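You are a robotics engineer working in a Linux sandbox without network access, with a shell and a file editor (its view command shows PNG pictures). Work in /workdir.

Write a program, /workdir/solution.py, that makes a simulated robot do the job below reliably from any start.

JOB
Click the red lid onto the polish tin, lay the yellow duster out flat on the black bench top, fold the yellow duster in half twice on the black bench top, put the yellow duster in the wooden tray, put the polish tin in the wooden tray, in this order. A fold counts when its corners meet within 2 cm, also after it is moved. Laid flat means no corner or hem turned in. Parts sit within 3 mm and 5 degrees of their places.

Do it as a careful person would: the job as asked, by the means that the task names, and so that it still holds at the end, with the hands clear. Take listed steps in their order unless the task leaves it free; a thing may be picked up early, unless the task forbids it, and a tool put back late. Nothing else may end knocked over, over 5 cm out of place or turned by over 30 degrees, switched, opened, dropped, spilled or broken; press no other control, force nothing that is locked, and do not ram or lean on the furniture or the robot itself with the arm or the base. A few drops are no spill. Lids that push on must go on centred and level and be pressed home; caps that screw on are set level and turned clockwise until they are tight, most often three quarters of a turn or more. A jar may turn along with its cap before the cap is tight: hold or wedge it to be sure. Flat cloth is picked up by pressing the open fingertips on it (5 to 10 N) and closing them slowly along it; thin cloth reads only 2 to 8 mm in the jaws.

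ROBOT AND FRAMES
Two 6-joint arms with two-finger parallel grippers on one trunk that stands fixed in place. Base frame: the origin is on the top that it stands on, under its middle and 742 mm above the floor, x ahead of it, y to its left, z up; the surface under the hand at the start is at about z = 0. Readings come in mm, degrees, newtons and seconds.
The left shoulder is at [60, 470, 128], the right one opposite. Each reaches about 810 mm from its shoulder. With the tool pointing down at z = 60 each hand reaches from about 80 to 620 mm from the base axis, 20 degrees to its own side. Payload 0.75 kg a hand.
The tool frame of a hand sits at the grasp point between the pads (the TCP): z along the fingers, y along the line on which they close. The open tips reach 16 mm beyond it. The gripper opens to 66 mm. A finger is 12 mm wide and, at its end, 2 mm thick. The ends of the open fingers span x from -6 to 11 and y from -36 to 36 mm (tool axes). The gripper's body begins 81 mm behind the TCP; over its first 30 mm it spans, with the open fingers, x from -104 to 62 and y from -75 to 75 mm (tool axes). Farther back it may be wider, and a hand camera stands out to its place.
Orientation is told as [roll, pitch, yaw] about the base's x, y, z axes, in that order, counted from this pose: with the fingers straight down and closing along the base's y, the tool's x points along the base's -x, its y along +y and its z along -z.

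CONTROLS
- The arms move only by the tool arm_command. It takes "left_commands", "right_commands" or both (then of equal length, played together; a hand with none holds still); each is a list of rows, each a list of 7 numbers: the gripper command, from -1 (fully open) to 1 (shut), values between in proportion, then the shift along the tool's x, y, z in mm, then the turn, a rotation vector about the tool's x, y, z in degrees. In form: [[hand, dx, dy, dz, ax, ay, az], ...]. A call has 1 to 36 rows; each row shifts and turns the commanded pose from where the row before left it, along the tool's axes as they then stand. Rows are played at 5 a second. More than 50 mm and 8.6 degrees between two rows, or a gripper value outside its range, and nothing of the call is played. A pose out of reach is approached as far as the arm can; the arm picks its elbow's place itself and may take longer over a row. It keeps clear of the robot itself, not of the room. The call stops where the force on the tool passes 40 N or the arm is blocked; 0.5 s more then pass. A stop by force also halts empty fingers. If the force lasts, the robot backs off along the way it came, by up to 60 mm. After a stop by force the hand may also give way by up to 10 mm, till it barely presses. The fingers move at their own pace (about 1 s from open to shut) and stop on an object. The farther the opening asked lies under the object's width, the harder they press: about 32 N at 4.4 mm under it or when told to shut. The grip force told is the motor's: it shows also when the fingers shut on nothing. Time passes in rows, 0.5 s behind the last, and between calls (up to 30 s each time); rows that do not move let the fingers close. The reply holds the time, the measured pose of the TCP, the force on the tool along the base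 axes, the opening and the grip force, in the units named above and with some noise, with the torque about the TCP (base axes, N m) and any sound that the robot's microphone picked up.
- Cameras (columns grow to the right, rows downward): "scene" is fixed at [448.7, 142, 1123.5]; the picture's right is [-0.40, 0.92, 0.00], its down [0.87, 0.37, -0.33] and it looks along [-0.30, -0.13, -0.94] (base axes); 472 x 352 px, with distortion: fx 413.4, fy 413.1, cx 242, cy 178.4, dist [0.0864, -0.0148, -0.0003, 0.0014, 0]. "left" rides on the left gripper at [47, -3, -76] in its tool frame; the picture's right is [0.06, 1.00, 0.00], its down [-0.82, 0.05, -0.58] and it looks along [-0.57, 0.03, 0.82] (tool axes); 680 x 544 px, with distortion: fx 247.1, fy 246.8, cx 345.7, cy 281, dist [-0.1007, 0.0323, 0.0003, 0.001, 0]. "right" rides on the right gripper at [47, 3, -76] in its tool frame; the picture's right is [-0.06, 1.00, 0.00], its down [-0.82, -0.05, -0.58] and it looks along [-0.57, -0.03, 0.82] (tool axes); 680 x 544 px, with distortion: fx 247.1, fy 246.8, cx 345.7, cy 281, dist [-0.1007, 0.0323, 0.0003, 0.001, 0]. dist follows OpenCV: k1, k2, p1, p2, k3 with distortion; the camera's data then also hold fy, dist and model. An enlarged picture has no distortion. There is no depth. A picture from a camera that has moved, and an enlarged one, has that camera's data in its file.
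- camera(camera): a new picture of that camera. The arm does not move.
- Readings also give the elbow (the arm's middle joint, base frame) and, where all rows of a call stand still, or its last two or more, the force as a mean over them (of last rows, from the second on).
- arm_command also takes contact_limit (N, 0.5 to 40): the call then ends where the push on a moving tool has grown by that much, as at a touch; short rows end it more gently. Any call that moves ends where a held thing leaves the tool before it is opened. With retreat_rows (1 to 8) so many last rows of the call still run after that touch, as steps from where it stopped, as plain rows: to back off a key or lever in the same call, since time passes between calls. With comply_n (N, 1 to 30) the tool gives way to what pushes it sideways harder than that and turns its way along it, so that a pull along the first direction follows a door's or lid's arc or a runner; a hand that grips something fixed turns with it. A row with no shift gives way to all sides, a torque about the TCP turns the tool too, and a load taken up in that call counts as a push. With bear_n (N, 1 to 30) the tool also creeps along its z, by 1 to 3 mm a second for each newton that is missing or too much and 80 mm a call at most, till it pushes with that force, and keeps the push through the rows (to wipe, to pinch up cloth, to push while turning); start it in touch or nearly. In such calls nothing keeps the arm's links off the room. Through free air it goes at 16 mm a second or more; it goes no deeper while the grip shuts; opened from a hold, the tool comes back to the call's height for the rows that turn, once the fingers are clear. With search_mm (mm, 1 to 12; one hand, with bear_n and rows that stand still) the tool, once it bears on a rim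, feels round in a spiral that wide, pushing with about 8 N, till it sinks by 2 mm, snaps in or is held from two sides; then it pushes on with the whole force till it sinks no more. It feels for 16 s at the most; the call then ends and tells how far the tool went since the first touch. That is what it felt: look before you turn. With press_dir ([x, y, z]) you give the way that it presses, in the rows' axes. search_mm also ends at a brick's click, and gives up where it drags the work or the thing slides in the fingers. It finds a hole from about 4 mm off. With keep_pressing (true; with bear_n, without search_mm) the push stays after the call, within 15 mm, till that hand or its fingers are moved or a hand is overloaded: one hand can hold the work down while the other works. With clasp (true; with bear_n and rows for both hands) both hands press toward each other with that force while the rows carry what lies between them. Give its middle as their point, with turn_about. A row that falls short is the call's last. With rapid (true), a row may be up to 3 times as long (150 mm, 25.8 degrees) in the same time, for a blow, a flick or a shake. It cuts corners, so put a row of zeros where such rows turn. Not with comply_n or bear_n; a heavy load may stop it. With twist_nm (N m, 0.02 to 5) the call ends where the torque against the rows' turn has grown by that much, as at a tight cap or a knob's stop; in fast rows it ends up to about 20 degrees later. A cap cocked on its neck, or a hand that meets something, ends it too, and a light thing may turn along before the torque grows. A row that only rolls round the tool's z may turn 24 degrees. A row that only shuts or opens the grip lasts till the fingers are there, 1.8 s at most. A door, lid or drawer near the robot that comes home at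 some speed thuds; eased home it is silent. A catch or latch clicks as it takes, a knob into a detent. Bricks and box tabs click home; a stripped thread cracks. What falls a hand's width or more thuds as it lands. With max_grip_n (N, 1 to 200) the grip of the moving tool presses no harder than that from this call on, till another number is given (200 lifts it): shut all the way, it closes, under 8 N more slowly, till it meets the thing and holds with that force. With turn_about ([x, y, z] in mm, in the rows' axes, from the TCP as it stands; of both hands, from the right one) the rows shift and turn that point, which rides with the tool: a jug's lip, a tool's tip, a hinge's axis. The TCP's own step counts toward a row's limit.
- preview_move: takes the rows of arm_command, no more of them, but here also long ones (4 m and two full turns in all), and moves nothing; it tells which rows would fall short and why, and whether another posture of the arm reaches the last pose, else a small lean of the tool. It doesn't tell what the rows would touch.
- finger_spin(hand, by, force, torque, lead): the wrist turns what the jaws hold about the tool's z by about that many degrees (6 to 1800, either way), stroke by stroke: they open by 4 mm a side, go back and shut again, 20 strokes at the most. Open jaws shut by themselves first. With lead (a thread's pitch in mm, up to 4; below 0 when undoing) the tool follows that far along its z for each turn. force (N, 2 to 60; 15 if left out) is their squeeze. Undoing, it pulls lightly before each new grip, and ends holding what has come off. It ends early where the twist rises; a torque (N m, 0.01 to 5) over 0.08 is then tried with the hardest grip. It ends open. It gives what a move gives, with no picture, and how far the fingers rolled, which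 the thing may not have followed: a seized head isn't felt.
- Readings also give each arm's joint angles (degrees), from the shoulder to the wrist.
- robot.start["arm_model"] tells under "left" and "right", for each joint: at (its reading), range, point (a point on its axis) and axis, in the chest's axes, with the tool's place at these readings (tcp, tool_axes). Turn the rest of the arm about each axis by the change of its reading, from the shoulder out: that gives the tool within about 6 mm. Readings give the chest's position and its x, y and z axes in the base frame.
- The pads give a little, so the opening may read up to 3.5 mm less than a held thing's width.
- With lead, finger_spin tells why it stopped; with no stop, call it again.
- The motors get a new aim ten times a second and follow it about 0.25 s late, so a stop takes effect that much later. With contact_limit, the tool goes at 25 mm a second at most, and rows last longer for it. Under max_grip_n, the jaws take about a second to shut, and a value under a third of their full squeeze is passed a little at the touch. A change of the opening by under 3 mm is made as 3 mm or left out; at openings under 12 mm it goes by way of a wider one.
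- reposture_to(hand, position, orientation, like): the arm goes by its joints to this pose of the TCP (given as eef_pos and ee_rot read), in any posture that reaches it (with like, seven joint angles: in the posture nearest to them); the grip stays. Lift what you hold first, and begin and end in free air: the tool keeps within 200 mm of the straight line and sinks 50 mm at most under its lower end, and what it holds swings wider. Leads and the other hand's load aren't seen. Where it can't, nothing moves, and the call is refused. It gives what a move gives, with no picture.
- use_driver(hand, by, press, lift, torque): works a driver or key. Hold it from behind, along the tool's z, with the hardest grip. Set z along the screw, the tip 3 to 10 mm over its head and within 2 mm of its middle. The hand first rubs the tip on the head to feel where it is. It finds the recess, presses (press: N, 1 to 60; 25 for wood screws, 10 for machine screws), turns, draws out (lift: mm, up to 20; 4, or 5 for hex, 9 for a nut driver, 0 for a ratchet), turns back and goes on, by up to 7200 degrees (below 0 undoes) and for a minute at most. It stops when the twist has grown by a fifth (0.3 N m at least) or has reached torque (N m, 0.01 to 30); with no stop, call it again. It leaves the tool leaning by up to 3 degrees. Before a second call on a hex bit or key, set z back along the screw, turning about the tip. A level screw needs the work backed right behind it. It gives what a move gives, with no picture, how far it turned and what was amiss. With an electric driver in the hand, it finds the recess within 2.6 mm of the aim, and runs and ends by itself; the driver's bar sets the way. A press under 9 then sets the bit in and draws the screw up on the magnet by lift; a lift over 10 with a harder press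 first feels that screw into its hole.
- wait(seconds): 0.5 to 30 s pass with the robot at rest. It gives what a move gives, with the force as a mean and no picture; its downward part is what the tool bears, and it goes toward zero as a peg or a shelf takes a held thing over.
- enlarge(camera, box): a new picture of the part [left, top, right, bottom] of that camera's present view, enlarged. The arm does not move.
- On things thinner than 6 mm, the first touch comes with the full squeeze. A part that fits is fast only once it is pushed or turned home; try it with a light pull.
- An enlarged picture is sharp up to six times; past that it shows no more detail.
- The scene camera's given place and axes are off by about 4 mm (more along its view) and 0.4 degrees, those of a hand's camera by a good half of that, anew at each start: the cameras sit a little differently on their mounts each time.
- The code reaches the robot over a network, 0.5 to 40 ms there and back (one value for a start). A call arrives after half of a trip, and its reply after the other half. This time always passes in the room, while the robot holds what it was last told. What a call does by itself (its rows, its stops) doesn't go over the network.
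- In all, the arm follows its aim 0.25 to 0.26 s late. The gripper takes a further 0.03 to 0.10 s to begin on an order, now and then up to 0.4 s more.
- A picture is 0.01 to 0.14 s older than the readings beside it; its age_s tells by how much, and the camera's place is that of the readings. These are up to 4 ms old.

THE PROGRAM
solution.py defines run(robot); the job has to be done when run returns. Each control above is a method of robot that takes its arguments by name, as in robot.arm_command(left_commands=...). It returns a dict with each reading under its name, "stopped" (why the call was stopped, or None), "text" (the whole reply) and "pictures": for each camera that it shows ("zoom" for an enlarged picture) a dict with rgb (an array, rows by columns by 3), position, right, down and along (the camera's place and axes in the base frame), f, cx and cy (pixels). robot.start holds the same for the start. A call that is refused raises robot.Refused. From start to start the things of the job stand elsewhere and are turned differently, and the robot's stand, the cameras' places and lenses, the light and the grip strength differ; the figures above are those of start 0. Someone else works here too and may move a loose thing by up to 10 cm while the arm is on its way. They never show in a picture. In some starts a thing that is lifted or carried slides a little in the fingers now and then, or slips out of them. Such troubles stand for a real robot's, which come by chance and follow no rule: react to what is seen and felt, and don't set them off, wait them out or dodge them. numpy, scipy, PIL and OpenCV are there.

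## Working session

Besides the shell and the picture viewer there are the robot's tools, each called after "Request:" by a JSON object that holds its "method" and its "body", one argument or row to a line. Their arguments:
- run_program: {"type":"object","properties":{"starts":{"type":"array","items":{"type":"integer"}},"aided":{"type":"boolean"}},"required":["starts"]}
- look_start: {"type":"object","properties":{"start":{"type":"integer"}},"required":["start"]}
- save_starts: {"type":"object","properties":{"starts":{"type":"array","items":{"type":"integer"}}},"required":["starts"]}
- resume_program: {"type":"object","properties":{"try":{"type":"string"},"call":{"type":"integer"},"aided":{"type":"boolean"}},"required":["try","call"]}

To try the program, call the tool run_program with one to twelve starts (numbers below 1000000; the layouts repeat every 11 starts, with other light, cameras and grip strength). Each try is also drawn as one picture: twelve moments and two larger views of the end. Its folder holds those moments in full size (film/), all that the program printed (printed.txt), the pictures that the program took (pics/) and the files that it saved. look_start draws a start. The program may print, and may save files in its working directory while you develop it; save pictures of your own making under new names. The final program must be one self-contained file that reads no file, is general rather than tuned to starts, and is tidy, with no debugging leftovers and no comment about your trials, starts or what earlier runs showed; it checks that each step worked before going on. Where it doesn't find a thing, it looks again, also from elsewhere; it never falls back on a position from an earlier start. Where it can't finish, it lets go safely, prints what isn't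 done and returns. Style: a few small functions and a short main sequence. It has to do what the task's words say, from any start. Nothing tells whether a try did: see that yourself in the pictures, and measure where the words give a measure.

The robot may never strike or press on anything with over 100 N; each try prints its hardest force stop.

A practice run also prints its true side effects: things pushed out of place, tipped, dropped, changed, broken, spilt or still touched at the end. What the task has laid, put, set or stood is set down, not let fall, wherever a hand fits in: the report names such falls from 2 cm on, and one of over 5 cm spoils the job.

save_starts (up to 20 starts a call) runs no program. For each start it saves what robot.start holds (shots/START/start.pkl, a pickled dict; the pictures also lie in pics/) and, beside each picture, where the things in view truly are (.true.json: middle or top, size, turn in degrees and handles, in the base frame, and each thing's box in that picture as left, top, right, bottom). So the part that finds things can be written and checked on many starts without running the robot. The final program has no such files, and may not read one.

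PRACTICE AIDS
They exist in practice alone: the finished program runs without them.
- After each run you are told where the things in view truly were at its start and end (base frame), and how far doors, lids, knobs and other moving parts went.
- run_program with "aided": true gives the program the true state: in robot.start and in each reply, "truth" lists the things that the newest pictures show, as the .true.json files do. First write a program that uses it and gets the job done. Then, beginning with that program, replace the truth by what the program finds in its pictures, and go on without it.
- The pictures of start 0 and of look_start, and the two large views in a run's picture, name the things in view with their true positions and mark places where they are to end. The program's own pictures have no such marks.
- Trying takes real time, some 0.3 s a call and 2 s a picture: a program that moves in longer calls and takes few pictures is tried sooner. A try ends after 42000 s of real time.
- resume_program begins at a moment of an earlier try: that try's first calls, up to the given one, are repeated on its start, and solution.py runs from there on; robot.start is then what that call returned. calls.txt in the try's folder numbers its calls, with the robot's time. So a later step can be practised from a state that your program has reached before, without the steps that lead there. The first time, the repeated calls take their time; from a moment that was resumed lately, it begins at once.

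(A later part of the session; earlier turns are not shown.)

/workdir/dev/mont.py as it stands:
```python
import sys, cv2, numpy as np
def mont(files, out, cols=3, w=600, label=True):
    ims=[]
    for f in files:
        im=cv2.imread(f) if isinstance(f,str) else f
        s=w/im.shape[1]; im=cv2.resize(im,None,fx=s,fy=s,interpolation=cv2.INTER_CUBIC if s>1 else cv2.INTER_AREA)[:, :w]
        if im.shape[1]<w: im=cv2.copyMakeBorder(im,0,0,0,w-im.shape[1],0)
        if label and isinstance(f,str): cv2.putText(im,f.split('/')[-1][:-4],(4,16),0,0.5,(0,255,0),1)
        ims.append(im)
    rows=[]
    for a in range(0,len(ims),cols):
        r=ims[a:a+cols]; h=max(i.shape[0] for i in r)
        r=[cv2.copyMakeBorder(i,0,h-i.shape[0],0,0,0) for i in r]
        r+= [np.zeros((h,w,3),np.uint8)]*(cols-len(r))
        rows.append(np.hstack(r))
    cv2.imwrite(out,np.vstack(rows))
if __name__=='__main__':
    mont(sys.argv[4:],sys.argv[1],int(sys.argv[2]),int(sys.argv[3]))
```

```bash
cd /workdir && cat src/d_setup.py src/e_find.py src/f_tin.py
```

```text
# ---------------------------------------------------------------- getting ready

def side(hand):
    return 1 if hand == "left" else -1


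def parked(hand):
    return vec(280, 490 * side(hand), 220), aim(0), WIDEST


def rise(rig, height=130.0):
    """Bring hands that are low straight up."""
    low = {hand: [(at(point, height), rot)] for hand in HANDS for point, rot in [rig.pose(hand)] if point[2] < height - 10}
    for hand, [(point, rot)] in low.items():
        if not reachable(hand, point, rot):
            low[hand] = [(point - 50 * heading(outward(hand, point)), rot)]
    if low:
        rig.move(low)


def park(rig, rest=0):
    rise(rig)
    away = {hand: parked(hand) for hand in HANDS if norm(rig.pose(hand)[0] - parked(hand)[0]) > 20 or rig.opening[hand] < WIDEST}
    if away:
        rig.swing(away, rest=rest)


def calibrate(rig, near):
    """Look at the free part of the bench, on the near hand's side, from many postures and with all cameras."""
    s, far = side(near), other(near)
    tours = {near: [(300, 320, 230, 0, 0, 0), (260, 220, 150, -70, 0, 0), (290, 80, 150, -60, 0, 0), (260, 60, 280, 0, 25, 0),
                    (210, 130, 160, 0, 45, 0), (230, 170, 170, 30, 35, 70), (240, 200, 150, 70, 0, 0), (280, 260, 200, 20, -20, 20)],
             far: [(270, -60, 250, 0, 10, 0), (260, 0, 150, -60, 0, 0), (250, 20, 170, -20, 35, -50), (250, 130, 150, 0, 40, 0),
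                   (250, 60, 280, 20, 35, 0), (250, 20, 150, 60, 10, 0), (290, -20, 190, 30, 30, 50)]}
    pictures = []
    rig.swing({hand: parked(hand) for hand in HANDS})
    pictures += [rig.look_at(vec(x, y * s, 0), 130) for x, y in ((250, 30), (250, 250), (120, 150))]
    for hand, tour in tours.items():
        for x, y, z, yaw, tilt, toward in tour:
            point = vec(x, y * s, z)
            rig.swing({hand: (point, aim(outward(hand, point) - s * yaw, tilt, outward(hand, point) - s * toward))}, rest=2)
            pictures.append(rig.look(hand))
        rig.swing({hand: parked(hand)})
    rig.calibration, shared = fit_calibration(pictures, vec(220, 130 * s))
    return pictures, shared



# ---------------------------------------------------------------- finding things

def coloured(picture, hues, saturations, darkest):
    """Mask of a colour, ending where the colour has faded by half."""
    hue, saturation, value = cv2.split(cv2.cvtColor(blur(picture["rgb"], 0.8) / 255, cv2.COLOR_RGB2HSV))
    mask = (hues[0] < wrap(hue)) & (wrap(hue) < hues[1]) & (saturations[0] < saturation) & (saturation <= saturations[1]) & (value > darkest)
    strength = saturation * value * mask
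    inner = cv2.erode(np.uint8(mask), disc(2)) > 0
    return inner | (strength > 0.5 * cv2.dilate(strength, disc(2)))


RED, WAX, YELLOW, WOOD = ((-18, 10), (0.3, 1), 0.1), ((20, 56), (0.33, 1), 0.16), ((26, 60), (0.56, 1), 0.16), ((22, 52), (0.2, 0.62), 0.42)
Round = namedtuple("Round", "name colour radius low top")  # the coloured part, a disc from height `low` to `top`
LID, TIN = Round("red lid", RED, 28.3, 1, 12.5), Round("polish tin", WAX, 23.3, 34, 35)
CLOSED_TIN = Round("closed tin", RED, 28.3, 27, 38.5)
HELD_LID_RADIUS = 27.9
TRAY = vec(320, 240)


def fit_round(picture, pixels, thing):
    """Middle and radius of the upright disc with this outline, and the share of the outline that fits it."""
    upper, lower = (on_level(picture, pixels, z)[:, :2] for z in (thing.top, thing.low))
    grain = norm(at(upper.mean(0), thing.top) - picture["position"]) / picture["f"]

    def misfit(circle):
        share = np.clip(((circle[:2] - upper) * (lower - upper)).sum(1) / (norm(lower - upper) ** 2 + 1e-9), 0, 1)
        return norm(upper + share[:, None] * (lower - upper) - circle[:2]) - circle[2] + grain / 2

    fit = least_squares(misfit, [*upper.mean(0), thing.radius], loss="cauchy", f_scale=grain)
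    return at(fit.x, thing.top), fit.x[2], np.mean(np.abs(fit.fun) < 0.5 + grain)


def find_round(picture, thing, slack=0.18):
    """The middle of the thing's top and its radius, if the picture shows it whole."""
    found = []
    for patch in patches(cv2.morphologyEx(np.uint8(coloured(picture, *thing.colour)), cv2.MORPH_OPEN, disc(1)), 50):
        pixels = outline(patch)
        spread = np.ptp(on_level(picture, pixels, thing.top), axis=0)[:2] / (2 * thing.radius)
        if 0.6 < spread.min() and spread.max() < 1.6:
            middle, radius, share = fit_round(picture, pixels, thing)
            around = project(picture, [middle + 2 * thing.radius * heading(angle) for angle in range(0, 360, 15)])
            bright = cv2.remap(picture["rgb"].max(2), np.float32(around)[None], None, cv2.INTER_NEAREST)
            if abs(radius / thing.radius - 1) < slack and share > 0.7 and np.median(bright) < 140 and -230 < middle[0] < 560:
                found.append((share, middle, radius))
    return max(found, key=lambda entry: entry[0])[1:] if found else None


def find_tray(picture):
    """The middle of the tray and the bearing of its length."""
    grid = Map((200, 0), 600, 4)
    wood, dark = grid.draw(picture, np.float32(coloured(picture, *WOOD)), np.float32(picture["rgb"].max(2) < 110), z=20)
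    offsets = np.abs(np.stack([Map((0, 0), 242, 4).places @ turn(angle * Z) for angle in range(0, 180, 2)])[..., :2]) - TRAY / 2
    best = 0.55, None
    for angle, beyond in zip(range(0, 180, 2), offsets.max(-1)):
        inside, around = np.float32(beyond < 0), np.float32((beyond > 6) & (beyond < 30))
        score = cv2.filter2D(wood, -1, inside / inside.sum()) * np.sqrt(np.abs(cv2.filter2D(dark, -1, around / around.sum())))
        if score.max() > best[0]:
            best = score.max(), (grid.place(np.unravel_index(score.argmax(), score.shape)[::-1]) + vec(2, 2, 0), angle)
    return best[1]


def find_duster(picture, z=3.0):
    """The outline of the duster, as points on the level z."""
    for patch in patches(cv2.morphologyEx(np.uint8(coloured(picture, *YELLOW)), cv2.MORPH_OPEN, disc(1)), 100)[:3]:
        points = on_level(picture, outline(patch), z)
        if 3500 < area(points) < 130000 and -260 < points[:, 0].mean() < 580:
            return points
    return None


def area(points):
    return cv2.contourArea(np.float32(points[:, :2]))


def depth(points, spot):
    """How far a spot lies inside an outline."""
    return cv2.pointPolygonTest(np.float32(points[:, :2]), (float(spot[0]), float(spot[1])), True)


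def search(rig, finder, what):
    """What the finder makes of the first picture that shows it: from the scene camera, then from the hands, moved about."""
    for x, y, yaw in ((None,) * 3, (250, 170, 0), (130, 560, 0), (330, 330, 90), (120, 200, -90)):
        if x is not None:
            rise(rig)
            points = {hand: vec(x, y * side(hand), 260) for hand in HANDS}
            rig.swing({hand: (point, aim(outward(hand, point) + yaw * side(hand))) for hand, point in points.items()}, rest=3)
        for camera in ("scene", *HANDS):
            found = finder(rig.look(camera))
            if found is not None:
                return found
    raise Trouble(f"the {what} is nowhere to be seen")


# ---------------------------------------------------------------- the tin

def facing(hand, point):
    return aim(outward(hand, point))


def sight(rig, hand, thing, place=None):
    """Hover over a round thing till the hand's camera has it right below. The middle of its top."""
    for _ in range(6):
        if place is None:
            place = search(rig, lambda picture: find_round(picture, thing), thing.name)[0]
        hover = at(place, thing.top + 60), facing(hand, place), WIDEST
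        if norm(rig.pose(hand)[0] - hover[0]) > 90:
            rise(rig)
            rig.swing({hand: (at(place, 130), *hover[1:])})
        rig.move({hand: [hover]}, pace=25, ease=True, rest=2)
        found = find_round(rig.look(hand), thing, 0.1)
        if found and norm(found[0] - place) < 15:
            return found[0]
        place = found and found[0]
    raise Trouble(f"the {thing.name} cannot be made out from above")


def take(rig, hand, thing, height):
    """Close the fingers round a thing, their tips at this height."""
    for _ in range(4):
        place = sight(rig, hand, thing)
        above, down = [(at(place, z + TIP), facing(hand, place)) for z in (thing.top + 6, height)]
        rig.move({hand: [above]}, pace=20, ease=True)
        rig.settle({hand: above}, 1.5, 5)
        rig.move({hand: [down]}, pace=8)
        if rig.settle({hand: down}, 2.5, 2):
            rig.grip({hand: 0})
            if holds_round(rig, hand):
                return place
            rig.grip({hand: WIDEST})
    raise Trouble(f"the {thing.name} cannot be grasped")


def holds_round(rig, hand):
    return 50 < rig.width(hand) < 61


def carry(rig, hand, tip_goal, height):
    """Lift what the hand holds till the fingertips are at `height`, and take it over to a place. True if it is still held."""
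    point, rot = rig.pose(hand)
    lifted = point + (height + TIP - point[2]) * Z
    path = [reaching(hand, at(spot, height), outward(hand, spot)) for spot in np.linspace(lifted, tip_goal, 4)[1:]]
    rig.move({hand: [(lifted, rot)]}, pace=15)
    if holds_round(rig, hand):
        rig.move({hand: path}, pace=30, rest=2)
    return holds_round(rig, hand)


def lid_in_hand(rig, hand, picture, held):
    """The middle of the held lid's top in the tool's axes, starting from a guess."""
    point, rot = rig.pose(hand)
    top = (point + rot @ held)[2]
    found = find_round(picture, LID._replace(low=top - 11.5, top=top))
    if found is None:
        return held
    return rot.T @ (picture["position"] + (found[0] - picture["position"]) * HELD_LID_RADIUS / found[1] - point)


def seat_lid(rig, hand, tin, held):
    """Lower the lid over the tin's neck, trying a little to the side where it lands on the rim. True once it is over."""
    rot = facing(hand, tin)

    def lid_top():
        point, now = rig.pose(hand)
        return (point + now @ held)[2]

    for miss in (0, 0, 1.5, 1.5, 1.5, 2.5, 2.5, 2.5):
        rig.turns = getattr(rig, "turns", 0) + 1
        middle = tin + miss * heading(130 * rig.turns)
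        over, entering, down = [(at(middle, top) - rot @ held, rot) for top in (52, 46.5, 41.5)]
        rig.move({hand: [(over[0] + 3 * Z, rot)]}, pace=20, ease=True)
        rig.settle({hand: over}, 0.9, 8); log('   over', rig.pose(hand)[0] - over[0])
        rig.move({hand: [entering]}, pace=3); log('   entering', rig.pose(hand)[0] - entering[0], rig.reading[hand + '_ft_force'])
        rig.move({hand: [down]}, pace=3); log('   down', rig.pose(hand)[0] - down[0], rig.reading[hand + '_ft_force'])
        if not holds_round(rig, hand):
            return False
        if lid_top() < 44:
            return True
    return False


def put_lid_on(rig, hand):
    """Take the lid and set it on the tin. True if it sits there."""
    tin = sight(rig, hand, TIN)
    lid = take(rig, hand, LID, 3.0)
    point, rot = rig.pose(hand)
    held = rot.T @ (lid - point) * vec(1, 0, 1); log('held guess', held)
    for _ in range(4):
        if not carry(rig, hand, tin + 52 * heading(outward(hand, tin)), 62):
            break
        picture = rig.look(hand); keep('tinview', picture)
        found = find_round(picture, TIN); log('tin', tin, 'found', found)
        if found and norm(found[0] - tin) < 8:
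            held = lid_in_hand(rig, hand, picture, held); log('held', held)
            if seat_lid(rig, hand, found[0], held):
                rig.grip({hand: WIDEST})
                return True
            break
        tin = (found or search(rig, lambda view: find_round(view, TIN), TIN.name))[0]
    if holds_round(rig, hand) and carry(rig, hand, tin + 110 * heading(outward(hand, tin) + 120 * side(hand)), 50):
        rig.move({hand: [(at(rig.pose(hand)[0], point[2]), rig.pose(hand)[1])]}, pace=10)
    rig.grip({hand: WIDEST})
    return False


def press_lid(rig, hand):
    """Press on the middle of the lid with the shut fingers. True if it clicked."""
    lid = sight(rig, hand, CLOSED_TIN, at(rig.pose(hand)[0], CLOSED_TIN.top))
    over = lid + (TIP + 5) * Z, facing(hand, lid), 0.0
    rig.move({hand: [(over[0] + 15 * Z, *over[1:])]}, pace=10, rest=2)
    rig.settle({hand: over}, 2)
    for force in (5, 14, 22, 30):
        if not clicked(rig):
            rig.bear(hand, force, [0] * 5); log('press', force, rig.pose(hand)[0] - lid, rig.heard)
    rig.move({hand: [(over[0] + 20 * Z, over[1])]}, pace=15)
    return clicked(rig)


def clicked(rig):
    return "snap" in rig.heard or "click" in rig.heard


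def close_tin(rig, hand):
    for _ in range(4):
        rig.heard = ""
        if put_lid_on(rig, hand) and (press_lid(rig, hand) or press_lid(rig, hand)):
            return
    raise Trouble("the lid has not clicked")


def move_tin(rig, hand, goal, lift):
    """Stand the closed tin at a place, lifting it by so much on the way. True if it got there."""
    take(rig, hand, CLOSED_TIN, 16.0)
    arrived = carry(rig, hand, goal, 16 + lift)
    if arrived:
        rig.move({hand: [(at(goal, goal[2] + 15 + TIP), facing(hand, goal))]}, pace=8, ease=True)
    rig.grip({hand: WIDEST})
    rise(rig)
    return arrived
```

```bash
cd /workdir && cat src/g_cloth.py dev/devlib.py dev/e8.py dev/e9.py
```

```text
# ---------------------------------------------------------------- handling the duster

SIDE = 314.0  # the duster's side
INSET = 14.0  # a pinch lies this far from either edge of a corner
PINCH = 34.0  # the fingers' opening for a pinch


def survey(rig, z=3.0):
    """With the hands out of the way, the duster's outline."""
    park(rig, rest=2)
    rough = search(rig, lambda picture: find_duster(picture, z), "duster")
    middle, radius = cv2.minEnclosingCircle(np.float32(rough[:, :2]))
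    picture = rig.look_at(at(middle, 0), radius + 35); rig.last = picture
    points = find_duster(picture, z)
    return rough if points is None or area(points) < 0.6 * area(rough) else points


def pinch_poses(hand, spot, closing):
    """Poses to pinch at a spot, the fingers closing along a bearing or near it, each with how awkward it is."""
    for off in (0, 20, -20, 45, -45, 90):
        for yaw in (closing + off + 90, closing + off - 90):
            toward = yaw if abs(wrap(yaw - outward(hand, spot))) < 90 else yaw + 180
            pose = reaching(hand, at(spot, 0), yaw, toward, 46)
            if pose and trunk_room(*pose) > 8:
                lean = np.degrees(np.arccos(np.clip(-pose[1][2, 2], -1, 1)))
                yield abs(off) / 2 + lean + abs(wrap(yaw - outward(hand, spot))) / 10, yaw, pose


def still_there(picture, points, spot):
    """Whether a hand's picture shows the duster round a spot as its outline says."""
    grid = Map(spot, 60, 2)
    seen, free = grid.draw(picture, np.float32(coloured(picture, *YELLOW)), np.float32(past_fingers(picture)), z=points[0, 2])
    expected = cv2.fillPoly(np.zeros(seen.shape, np.uint8), [np.int32(grid.cell(points))], 1)
    sure = (free > 0.99) & (cv2.morphologyEx(expected, cv2.MORPH_GRADIENT, disc(4)) == 0)
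    wrong = sure & ((seen > 0.5) != (expected > 0)); log('   wrong', wrong.sum(), 'of', (sure & (expected > 0)).sum())
    return wrong.sum() < 60 + 0.3 * (sure & (expected > 0)).sum()


def backed(pose, way):
    return pose[0] - way * pose[1][:, 2], pose[1]


def holds_cloth(rig, hands):
    return all(rig.width(hand) > 0.6 for hand in hands)


def pinch(rig, poses, points, opening=PINCH):
    """Press the open fingertips on the cloth and shut them, unless it has been moved. True if every hand holds."""
    rig.swing({hand: (*backed(pose, 110), WIDEST) for hand, pose in poses.items()})
    rig.move({hand: [backed(pose, 65)] for hand, pose in poses.items()}, rest=2)
    if not all(still_there(keep(f'{rig.count}pre{hand}', rig.look(hand)), points, pose[0] + TIP * pose[1][:, 2]) for hand, pose in poses.items()):
        return False
    rig.move({hand: [(*backed(pose, 40), opening), backed(pose, 14)] for hand, pose in poses.items()}, pace=15)
    rig.settle({hand: backed(pose, 12) for hand, pose in poses.items()}, 2.5)
    for hand, pose in poses.items():
        rig.move({hand: [backed(pose, 3)]}, pace=8)
        rig.bear(hand, 6, [opening, opening, 0]); log('   pinched', hand, rig.pose(hand)[0] - pose[0], rig.width(hand), rig.reading[hand + '_ft_force'], rig.reading['stopped'], rig.reading['time_s'])
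    rig.move({hand: [backed(pose, 20)] for hand, pose in poses.items()}, pace=10, rest=1); log('   lifted', [rig.width(hand) for hand in poses])
    return holds_cloth(rig, poses)


def let_go(rig, hands):
    rig.grip({hand: 44 for hand in hands})
    rig.move({hand: [backed(rig.pose(hand), 60)] for hand in hands}, pace=20)


def route(hand, tips, yaws):
    """Poses that take the fingertips through these points, or None if the arm cannot do it."""
    poses = [reaching(hand, tip, yaw) for tip, yaw in zip(tips, yaws)]
    return None if any(pose is None for pose in poses) else poses


def trail(rig, hand, start, end, height):
    """Hang the held duster over one place and draw it down along the bench to another."""
    point, rot = rig.pose(hand)
    tips = [at(point, 130), *np.linspace(at(point, 200), at(start, height), 5)[1:]]
    slope = np.linspace(at(start, height), at(end, 25), 9)[1:]
    roll = wrap(bearing(-rot[:, 0]) - outward(hand, point))
    yaws = [outward(hand, tip) + roll * 0.6 ** i for i, tip in enumerate([*tips, *slope])]
    poses = route(hand, [*tips, *slope], yaws)
    if rig.move({hand: poses[:len(tips)]}, pace=40, rest=5) and holds_cloth(rig, [hand]):
        show(rig, 'hang', [hand]); rig.look('scene'); dust(rig, 'hang')
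        rig.move({hand: poses[len(tips):]}, pace=30)
    show(rig, 'trailed', [hand])
    let_go(rig, [hand])


def fetch(rig, hand, points):
    """Grab the heap where it is nearest to the free bench and draw it out there."""
    s = side(hand)
    grid = Map(points.mean(0), 200, 5)
    spots = [spot for spot in grid.places.reshape(-1, 3) if depth(points, spot) > 20]
    spot = min(spots, key=lambda spot: abs(spot[0] - 230) + 0.3 * abs(spot[1] - 200 * s) + 5 * max(0, 150 - norm(spot + 25 * X)))
    rot = aim(0, 24, -140 * s) if spot[0] < 30 else aim(outward(hand, spot), 24)
    pose = at(spot, 8) - TIP * rot[:, 2], rot; log('heap', spot, trunk_room(*pose), inverse(hand, *pose))
    rig.swing({hand: (vec(np.clip(spot[0], 80, 400), 230 * s, 220), aim(bearing(-rot[:, 0])))})
    rig.move({hand: [backed(pose, 130)]}, rest=2)
    if not still_there(keep(f'{rig.count}pre{hand}', rig.look(hand)), points, spot):
        return
    rig.move({hand: [pose]}, pace=25)
    rig.grip({hand: 0}); show(rig, 'heap', [hand])
    rig.move({hand: [backed(pose, 130), (vec(np.clip(spot[0], 80, 400), 230 * s, 330), aim(bearing(-rot[:, 0])))]}, pace=35)
    if holds_cloth(rig, [hand]):
        trail(rig, hand, vec(240, 400 * s), vec(240, 10 * s), 380)


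def sheet_paths(near, spots, span, drop):
    """Fingertip paths that lift two pinched spots, hang the duster between them and draw it onto the bench toward the robot.

    The spots are held `span` apart across the way; the far hand's spot lies `drop` lower on the cloth.
    """
    far, s = other(near), side(near)
    middle, line = (spots[near] + spots[far]) / 2, spots[near] - spots[far]
    twist = wrap(90 * s - bearing(line))
    paths = {near: [], far: []}

    def add(middle, line, turned):
        for hand, sign in ((near, 0.5), (far, -0.5)):
            paths[hand].append((middle + sign * line, turned))

    for share, z in ((0, 0.25), (0.15, 0.55), (0.35, 0.8), (0.6, 1), (0.8, 1), (1, 1)):
        length = norm(line) + share * (np.hypot(span, drop) - norm(line)) - 8 * (share < 1)
        slant = np.arctan2(drop, span) * share
        add(at(middle + share * (vec(470, 140 * s, 0) - middle), z * (320 - drop / 2)),
            length * (np.cos(slant) * heading(bearing(line) + share * twist) + np.sin(slant) * Z), share * twist)
    for share in np.linspace(0, 1, 9)[1:]:
        top = vec(470 - 368 * share, 140 * s, 320 - 308 * share)
        down = min(abs(drop) * np.cos(share * np.pi / 2), top[2] - 12)
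        lag = vec(np.sqrt(drop ** 2 - down ** 2), 0, -down)
        add(top + lag / 2, span * s * Y - np.sign(drop) * lag, twist)
    return paths


def plan_sheet(near, points, ends, span=None, high=None):
    """Pinch poses and routes that lay the duster out from the two ends of one of its edges; None if out of reach."""
    far = other(near)
    ends = dict(zip((far, near), sorted(ends, key=lambda end: end[1] * side(near))))
    along = unit(ends[near] - ends[far])
    inward = np.cross(Z, along) * np.sign(np.cross(along, points.mean(0) - ends[far])[2])
    spots = {hand: at(ends[hand] + INSET * (inward + sign * along), 0) for hand, sign in ((far, 1), (near, -1))}
    length, drop = norm(spots[near] - spots[far]), 0.0
    if high is not None and length > SIDE - 2 * INSET:
        span = SIDE - 2 * INSET
        drop = np.sqrt(length ** 2 - span ** 2) * (1 if norm(high - ends[near]) < norm(high - ends[far]) else -1)
    paths, plan = sheet_paths(near, spots, span or length, drop), {}
    for hand in HANDS:
        for _, yaw, pose in sorted(pinch_poses(hand, spots[hand], bearing(inward)), key=lambda option: option[0]):
            poses = route(hand, [tip for tip, _ in paths[hand]], [yaw + turned for _, turned in paths[hand]])
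            if poses:
                plan[hand] = pose, poses
                break
    log('plan', spots, 'length', length, 'drop', drop, list(plan))
    return plan if len(plan) == 2 else None


def lay_sheet(rig, plan, points):
    """True if both hands held on till the duster was down."""
    held = pinch(rig, {hand: plan[hand][0] for hand in HANDS}, points)
    held = held and rig.move({hand: plan[hand][1][:6] for hand in HANDS}, pace=35, rest=5) and holds_cloth(rig, HANDS)
    show(rig, 'hang'); keep(f'{rig.count}hang', rig.look('scene')); dust(rig, 'hang')
    held = held and rig.move({hand: plan[hand][1][6:] for hand in HANDS}, pace=25)
    if held:
        rig.move({hand: [(plan[hand][1][-1][0] - 6 * Z, plan[hand][1][-1][1])] for hand in HANDS}, pace=10)
        show(rig, 'laid')
    for hand in HANDS:
        if not held and holds_cloth(rig, [hand]) and rig.pose(hand)[0][2] > 80:
            rig.swing({other(hand): parked(other(hand))})
            trail(rig, hand, vec(240, 200 * side(rig.near)), vec(240, 0), 330)
    let_go(rig, HANDS)
    return held


def straight_edges(points, least=150):
    """Pairs of corners of the outline's hull between which the outline runs nearly straight, the longest first."""
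    hull = cv2.approxPolyDP(cv2.convexHull(np.float32(points[:, :2])), 7, True)[:, 0]
    edges = []
    for a, b in zip(hull, np.roll(hull, -1, 0)):
        a, b = at(a, 0), at(b, 0)
        if norm(b - a) > least:
            edges.append((a, b, max(-depth(points, spot) for spot in np.linspace(a, b, 20))))
    return sorted(edges, key=lambda edge: -norm(edge[1] - edge[0]))
import pickle, time, os, json
np.set_printoptions(precision=1, suppress=True, linewidth=200)
T0 = time.time()
def log(*a):
    with open('log.txt', 'a') as f: print(*a, file=f)
def truth(rig, name):
    return [x for x in rig.reading['truth'] if x['name'] == name and ('centre' in x or 'bench' in name)][0]
def corners(rig): return np.array(truth(rig, 'yellow duster')['own_corners'])
def show(rig, tag, hands=HANDS):
    for h in hands:
        p, R = rig.pose(h)
        log(f"{tag} t={rig.reading['time_s']} real={time.time()-T0:.0f} {h} p={p} z={np.round(R[:,2],2).tolist()} F={rig.reading[h+'_ft_force']} w={rig.width(h)} q={rig.joints(h)} {rig.reading['stopped'] or ''}")
def dust(rig, tag=''):
    d = truth(rig, 'yellow duster'); log('   duster', tag, np.int32(d['own_corners']).tolist(), 'open', d['lies_open'], 'top', d['top_z'])
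KEEP = {}
def keep(name, pic):
    KEEP[name] = pic; pickle.dump(pic, open(f'k_{name}.pkl', 'wb')); cv2.imwrite(f'k_{name}.png', pic['rgb'][..., ::-1]); return pic
def start_no(): return int(os.getcwd().split('start')[-1].split('_')[0])
def do_cal(rig, near):
    pics, shared = calibrate(rig, near); pickle.dump((pics, rig.calibration.values), open('cal.pkl', 'wb')); log('cal', shared, rig.calibration.arm, rig.calibration.mount['scene'])
def load_cal(rig, run):
    rig.calibration = Calibration(pickle.load(open(f'/workdir/runs/{run}/cal.pkl', 'rb'))[1])
def cal_or_load(rig, near):
    import glob
    f = sorted(glob.glob(f'/workdir/runs/*_start{start_no()}/cal.pkl'))
    f = [x for x in f if int(x.split('/')[3][:3]) >= 7]
    if f: rig.calibration = Calibration(pickle.load(open(f[-1], 'rb'))[1]); rig.swing({hand: parked(hand) for hand in HANDS})
    else: do_cal(rig, near)
def look(rig, z=3.0):
    rig.count += 1; points = survey(rig, z); keep(f'{rig.count}lie', rig.last); rig.look('scene'); dust(rig, f'LIE {rig.count} t={rig.reading["time_s"]} area={area(points)/900:.0f}')
    pickle.dump((points, corners(rig)), open(f't_{rig.count}lie.pkl', 'wb')); return points
def kite(rig, near, points, far_from):
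    s = side(near); tip = points[norm(points - far_from).argmax()]; close = points[norm(points - tip) < 45]
    inward = unit(at(close.mean(0) - tip, 0)); spot = at(tip + 19*inward, 0); log('KITE tip', tip)
    opts = sorted([o for c in (45, -45) for o in pinch_poses(near, spot, bearing(inward) + c)], key=lambda o: o[0])
    if opts and pinch(rig, {near: opts[0][2]}, points):
        trail(rig, near, vec(135, -10*s), vec(335, 375*s), 425); return vec(335, 375*s, 0)
    let_go(rig, [near])
def run(robot):
    rig = Rig(robot); rig.count = 0; park(rig)
    tray = search(rig, find_tray, 'tray'); near = rig.near = 'right' if tray[0][1] > 0 else 'left'; s = side(near)
    cal_or_load(rig, near)
    try:
        close_tin(rig, near); log('closed', rig.reading['time_s']); move_tin(rig, near, vec(300, 550*s, 0), 14)
    except Trouble as t: log('TROUBLE', t)
    for i in range(3):
        points = look(rig, 20)
        if area(points) > 0 and 60 < points[:, 0].mean() < 400: break
        fetch(rig, near, points)
    last, apex = vec(240, 10*s, 0), None; mode = 'kite'
    for it in range(6):
        if it: points = look(rig)
        C = corners(rig)
        if truth(rig, 'yellow duster')['lies_open'] > 0.97: log('FLAT'); break
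        if mode == 'kite':
            apex = kite(rig, near, points, last); mode = 'side' if apex is not None else 'kite'; continue
        plan = None; E = straight_edges(points); log('edges', [(np.int32(a[:2]).tolist(), np.int32(b[:2]).tolist(), int(norm(a - b)), int(d)) for a, b, d in E])
        free = [k for k in range(4) if C[k][2] < 8 and depth(points, C[k]) < 10]
        pairs = [(C[k], C[(k + 1) % 4]) for k in free if (k + 1) % 4 in free and norm(C[k] - C[(k + 1) % 4]) > 265]
        for a, b in sorted(pairs, key=lambda p: -(p[0] + p[1])[0]):
            a, b = [at(points[norm(points - c).argmin()], 0) for c in (a, b)]
            plan = plan or plan_sheet(near, points, (a, b), span=SIDE - 2*INSET)
        log('true pairs', len(pairs), plan is not None)
        for a, b, d in E:
            if plan is None and mode == 'side' and min(norm(a - apex), norm(b - apex)) < 60 and norm(a - b) > 240: plan = plan_sheet(near, points, (a, b), high=apex)
        for a, b, d in E:
            if plan is None and (a + b)[0] > 330 and norm(a - b) > 200: plan = plan_sheet(near, points, (a, b))
        if plan is None:
            apex = kite(rig, near, points, vec(100, -100*s, 0)); mode = 'side' if apex is not None else 'kite'; continue
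        if lay_sheet(rig, plan, points): mode = 'free'
    look(rig)
def run(robot):
    rig, near = begin(robot); far, s = other(near), side(near)
    for _ in range(3):
        points = look(rig); Q = quad(points); edges = {}
        for hand, pair in zip((far, near), np.split(Q[np.argsort(Q[:, 1] * s)], 2)):
            back, front = sorted(pair, key=lambda c: c[0]); edges[hand] = front + 155 * unit(back - front)
        if midfold(rig, near, edges, 10, 36, 0, vec(232, 30 * s, 0), 0, -s * Y, {far: 0, near: 0}, 11): break
    for _ in range(3):
        points = look(rig); Q = quad(points); log('quad', Q)
        edges = {hand: pair.mean(0) for hand, pair in zip((far, near), np.split(Q[np.argsort(Q[:, 1] * s)], 2))}
        if midfold(rig, near, edges, 14, 40, 28, vec(140, 100 * s, 0), 90 * s, -X, {far: 0, near: 180}, 15): break
    tray = find_tray(rig.scene)
    for _ in range(3):
        if to_tray(rig, near, look(rig, 8), tray, 14, 44): break
    look(rig)
```

Request:
{"method": "resume_program", "body": {
  "try": "016_start6",
  "call": 266,
  "aided": true
}}

```text
start 6: the program ran to its end; ended at 392 s after 60 calls; force stops 0; side effects: none; picture: runs/024_start6/film.png
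truly, at the start (base frame, mm): polish tin middle [251.0, -212.0, 18.0], turned 168.0 degrees; polish tin lid middle [300.0, -333.0, 7.0], turned -88.0 degrees; yellow duster middle [-196.0, -110.0, 25.0], its own corners [[-164.0, -148.0, 1.0], [-145.0, -19.0, 2.0], [-147.0, -116.0, 59.0], [-212.0, -218.0, 7.0]], 18% lying open; black bench top top [90.0, -100.0, 0.0], turned 90.0 degrees; wooden tray top [73.0, 220.0, 6.0], turned 91.0 degrees
truly, at the end (base frame, mm): polish tin middle [303.0, -550.0, 18.0], turned 94.0 degrees; polish tin lid middle [303.0, -550.0, 33.0], turned -140.0 degrees; yellow duster middle [121.0, 198.0, 12.0], its own corners [[137.0, 87.0, 49.0], [218.0, 154.0, 7.0], [210.0, 146.0, 7.0], [115.0, 89.0, 25.0]], 31% lying open; black bench top top [90.0, -100.0, 0.0], turned 90.0 degrees; wooden tray top [73.0, 220.0, 6.0], turned 91.0 degrees; wooden tray middle [73.0, 220.0, 14.0], turned 91.0 degrees
```

```bash
cd /workdir && cat runs/024_start6/log.txt && ls runs/024_start6 runs/024_start6/pics | head -80
```

```text
variant 0
   duster LIE 1  t=326.4 area=48.4 [[66, -170, 4], [71, -176, 4], [385, -154, 18], [381, -157, 9]] open 0.49 top 24.0
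fold2 [227.5 -92.5   0. ] 121.72097730119182 -86.98619420505153
   pinched right [1.7 1.9 6.8] -> [-0.7  3.5  5.5] turn [ 0.1 -0.8 -0.8] 2.5 [-4.3, -1.1, 22.7] None 339.4
   pinched left [ 0.3 -1.5  8.1] -> [-3.6 -5.1  7.3] turn [-0.8 -1.1 -0. ] 10.3 [-2.2, 3.3, 21.7] None 339.4
   duster shut [[93, -175, 3], [98, -177, 3], [373, -142, 11], [378, -132, 9]] open 0.42 top 29.0
   lifted [2.2, 9.4] [array([ -3.1, -11.3,   0.6]), array([ 0.9,  8.9, -0.2])]
span 109.91803902507071
hang t=344.3 real=159 left p=[113.3   3.9 166.7] z=[-0.01, -0.48, -0.88] F=[2.2, -6.3, 0.5] w=3.3 q=[-81.    4.4 101.3  -7.8  45.6  12. ] 
hang t=344.3 real=159 right p=[ 111.9 -132.4  180.6] z=[0.01, 0.52, -0.85] F=[2.1, 4.1, 1.7] w=2.2 q=[ 76.3 -21.2 126.   11.9  45.1 -15.3] 
   duster hang [[101, -91, 5], [111, -142, 25], [138, -137, 28], [182, -43, 10]] open 0.12 top 181.0
laid t=347.8 real=204 left p=[304.9  -0.8  24. ] z=[-0.5, -0.53, -0.69] F=[-6.6, 5.6, 2.1] w=3.8 q=[-46.2  41.3  79.3 -52.9  67.1  57.9] 
laid t=347.8 real=204 right p=[ 307.3 -130.4   24.3] z=[-0.49, 0.53, -0.69] F=[-6.2, -2.3, 2.2] w=2.2 q=[ 32.6  28.1 103.8  53.5  68.3 -71.7] 
   duster laid [[110, -70, 7], [160, -138, 1], [163, -129, 1], [208, -50, 1]] open 0.29 top 34.0
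   duster LIE 2  t=354.5 area=29.8 [[107, -64, 8], [163, -136, 1], [162, -128, 1], [208, -50, 1]] open 0.32 top 33.0
steer [232.6 -42.6   0. ] [133. -40.   0.] 114.10740665607773
steered t=364.4 real=321 left p=[145.7 -40.8  19.9] z=[0.01, -0.01, -1.0] F=[4.8, -7.9, 6.7] w=65.5 q=[-80.2  38.3  72.6  -0.9  68.  -56.3] 
   duster LIE 3  t=370.2 area=28.2 [[212, -147, 8], [257, -65, 1], [250, -71, 1], [160, -58, 1]] open 0.32 top 33.0
   pinched left [ 0.8 -0.2  3. ] -> [1.4 0.4 2.1] turn [-0.1  0.  -0.1] 2.2 [-0.9, 2.2, 12.6] None 379.0
   duster shut [[210, -135, 8], [253, -46, 1], [247, -54, 1], [157, -45, 1]] open 0.29 top 32.0
   lifted [2.1] [array([-1. ,  8.5,  5.1])]
slide [129.9  31.5   0. ] [129.9 105.    0. ]
slide1 t=383.1 real=427 left p=[130.2  82.8  75.9] z=[-0.0, -0.09, -1.0] F=[1.4, -7.7, -0.6] w=2.1 q=[-78.6   9.6 108.1  -2.8  57.3 -78.1] 
   duster  [[185, -74, 8], [233, 14, 1], [227, 6, 1], [136, 19, 1]] open 0.26 top 86.0
slide2 t=384.4 real=438 left p=[130.2 150.7  77.4] z=[0.0, -0.09, -1.0] F=[0.8, -6.4, -0.5] w=2.1 q=[-76.4  -1.9 122.8  -2.7  53.8 -76. ] 
   duster  [[158, -25, 8], [222, 52, 2], [214, 46, 1], [126, 75, 7]] open 0.27 top 88.0
slide3 t=385.8 real=448 left p=[129.7 211.   43.5] z=[-0.0, -0.09, -1.0] F=[0.4, -6.1, -1.1] w=2.1 q=[-73.1  -8.  137.7  -3.7  45.  -71.5] 
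   duster  [[153, 27, 7], [226, 106, 30], [219, 99, 33], [118, 100, 13]] open 0.29 top 56.0
slide4 t=387.1 real=460 left p=[130.  270.4  38.9] z=[-0.0, -0.1, -0.99] F=[0.9, -5.2, 0.1] w=2.1 q=[-67.9 -18.3 148.8  -4.5  44.  -65.6] 
   duster  [[137, 89, 51], [218, 154, 7], [210, 146, 7], [115, 89, 26]] open 0.29 top 51.0
   duster LIE 4  t=392.4 area=32.7 [[137, 87, 49], [218, 154, 7], [210, 146, 7], [115, 89, 25]] open 0.31 top 49.0
runs/024_start6:
calls.txt
film
film.png
k_1hangleft.pkl
k_1hangleft.png
k_1hangright.pkl
k_1hangright.png
k_1laidleft.pkl
k_1laidleft.png
k_1laidright.pkl
k_1laidright.png
k_1lie.pkl
k_1lie.png
k_1shutleft.pkl
k_1shutleft.png
k_1shutright.pkl
k_1shutright.png
k_2lie.pkl
k_2lie.png
k_3lie.pkl
k_3lie.png
k_3shutleft.pkl
k_3shutleft.png
k_3slide1.pkl
k_3slide1.png
k_3slide2.pkl
k_3slide2.png
k_3slide3.pkl
k_3slide3.png
k_3slide4.pkl
k_3slide4.png
k_4lie.pkl
k_4lie.png
log.txt
pics
printed.txt
solution.py
t_1lie.pkl
t_2lie.pkl
t_3lie.pkl
t_4lie.pkl

runs/024_start6/pics:
306_scene.json
306_scene.png
308_scene.json
308_scene.png
309_zoom.json
309_zoom.png
310_scene.json
310_scene.png
318_right.json
318_right.png
319_left.json
319_left.png
323_left.json
323_left.png
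324_right.json
324_right.png
325_scene.json
325_scene.png
327_left.json
327_left.png
328_right.json
328_right.png
329_scene.json
329_scene.png
333_scene.json
333_scene.png
334_zoom.json
334_zoom.png
335_scene.json
335_scene.png
343_scene.json
343_scene.png
344_zoom.json
344_zoom.png
345_scene.json
345_scene.png
```

View /workdir/runs/024_start6/film.png

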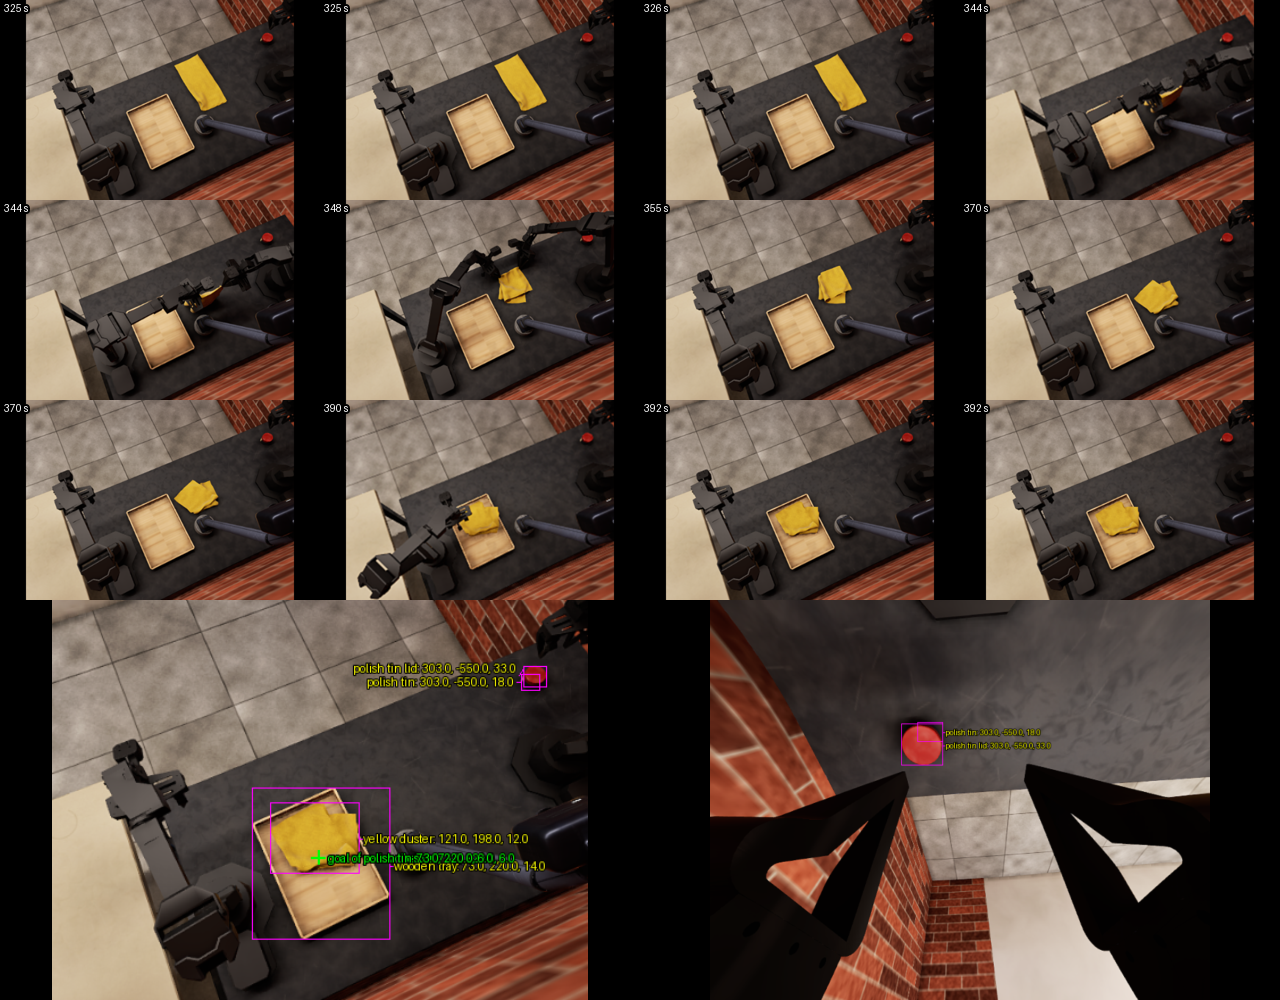

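```bash
cd /workdir/runs/024_start6 && python3 ../../dev/mont.py ../../v/a.png 3 620 k_1lie.png k_1shutright.png k_1shutleft.png k_1hangright.png k_1hangleft.png k_2lie.png
```

```text
(no output)
```

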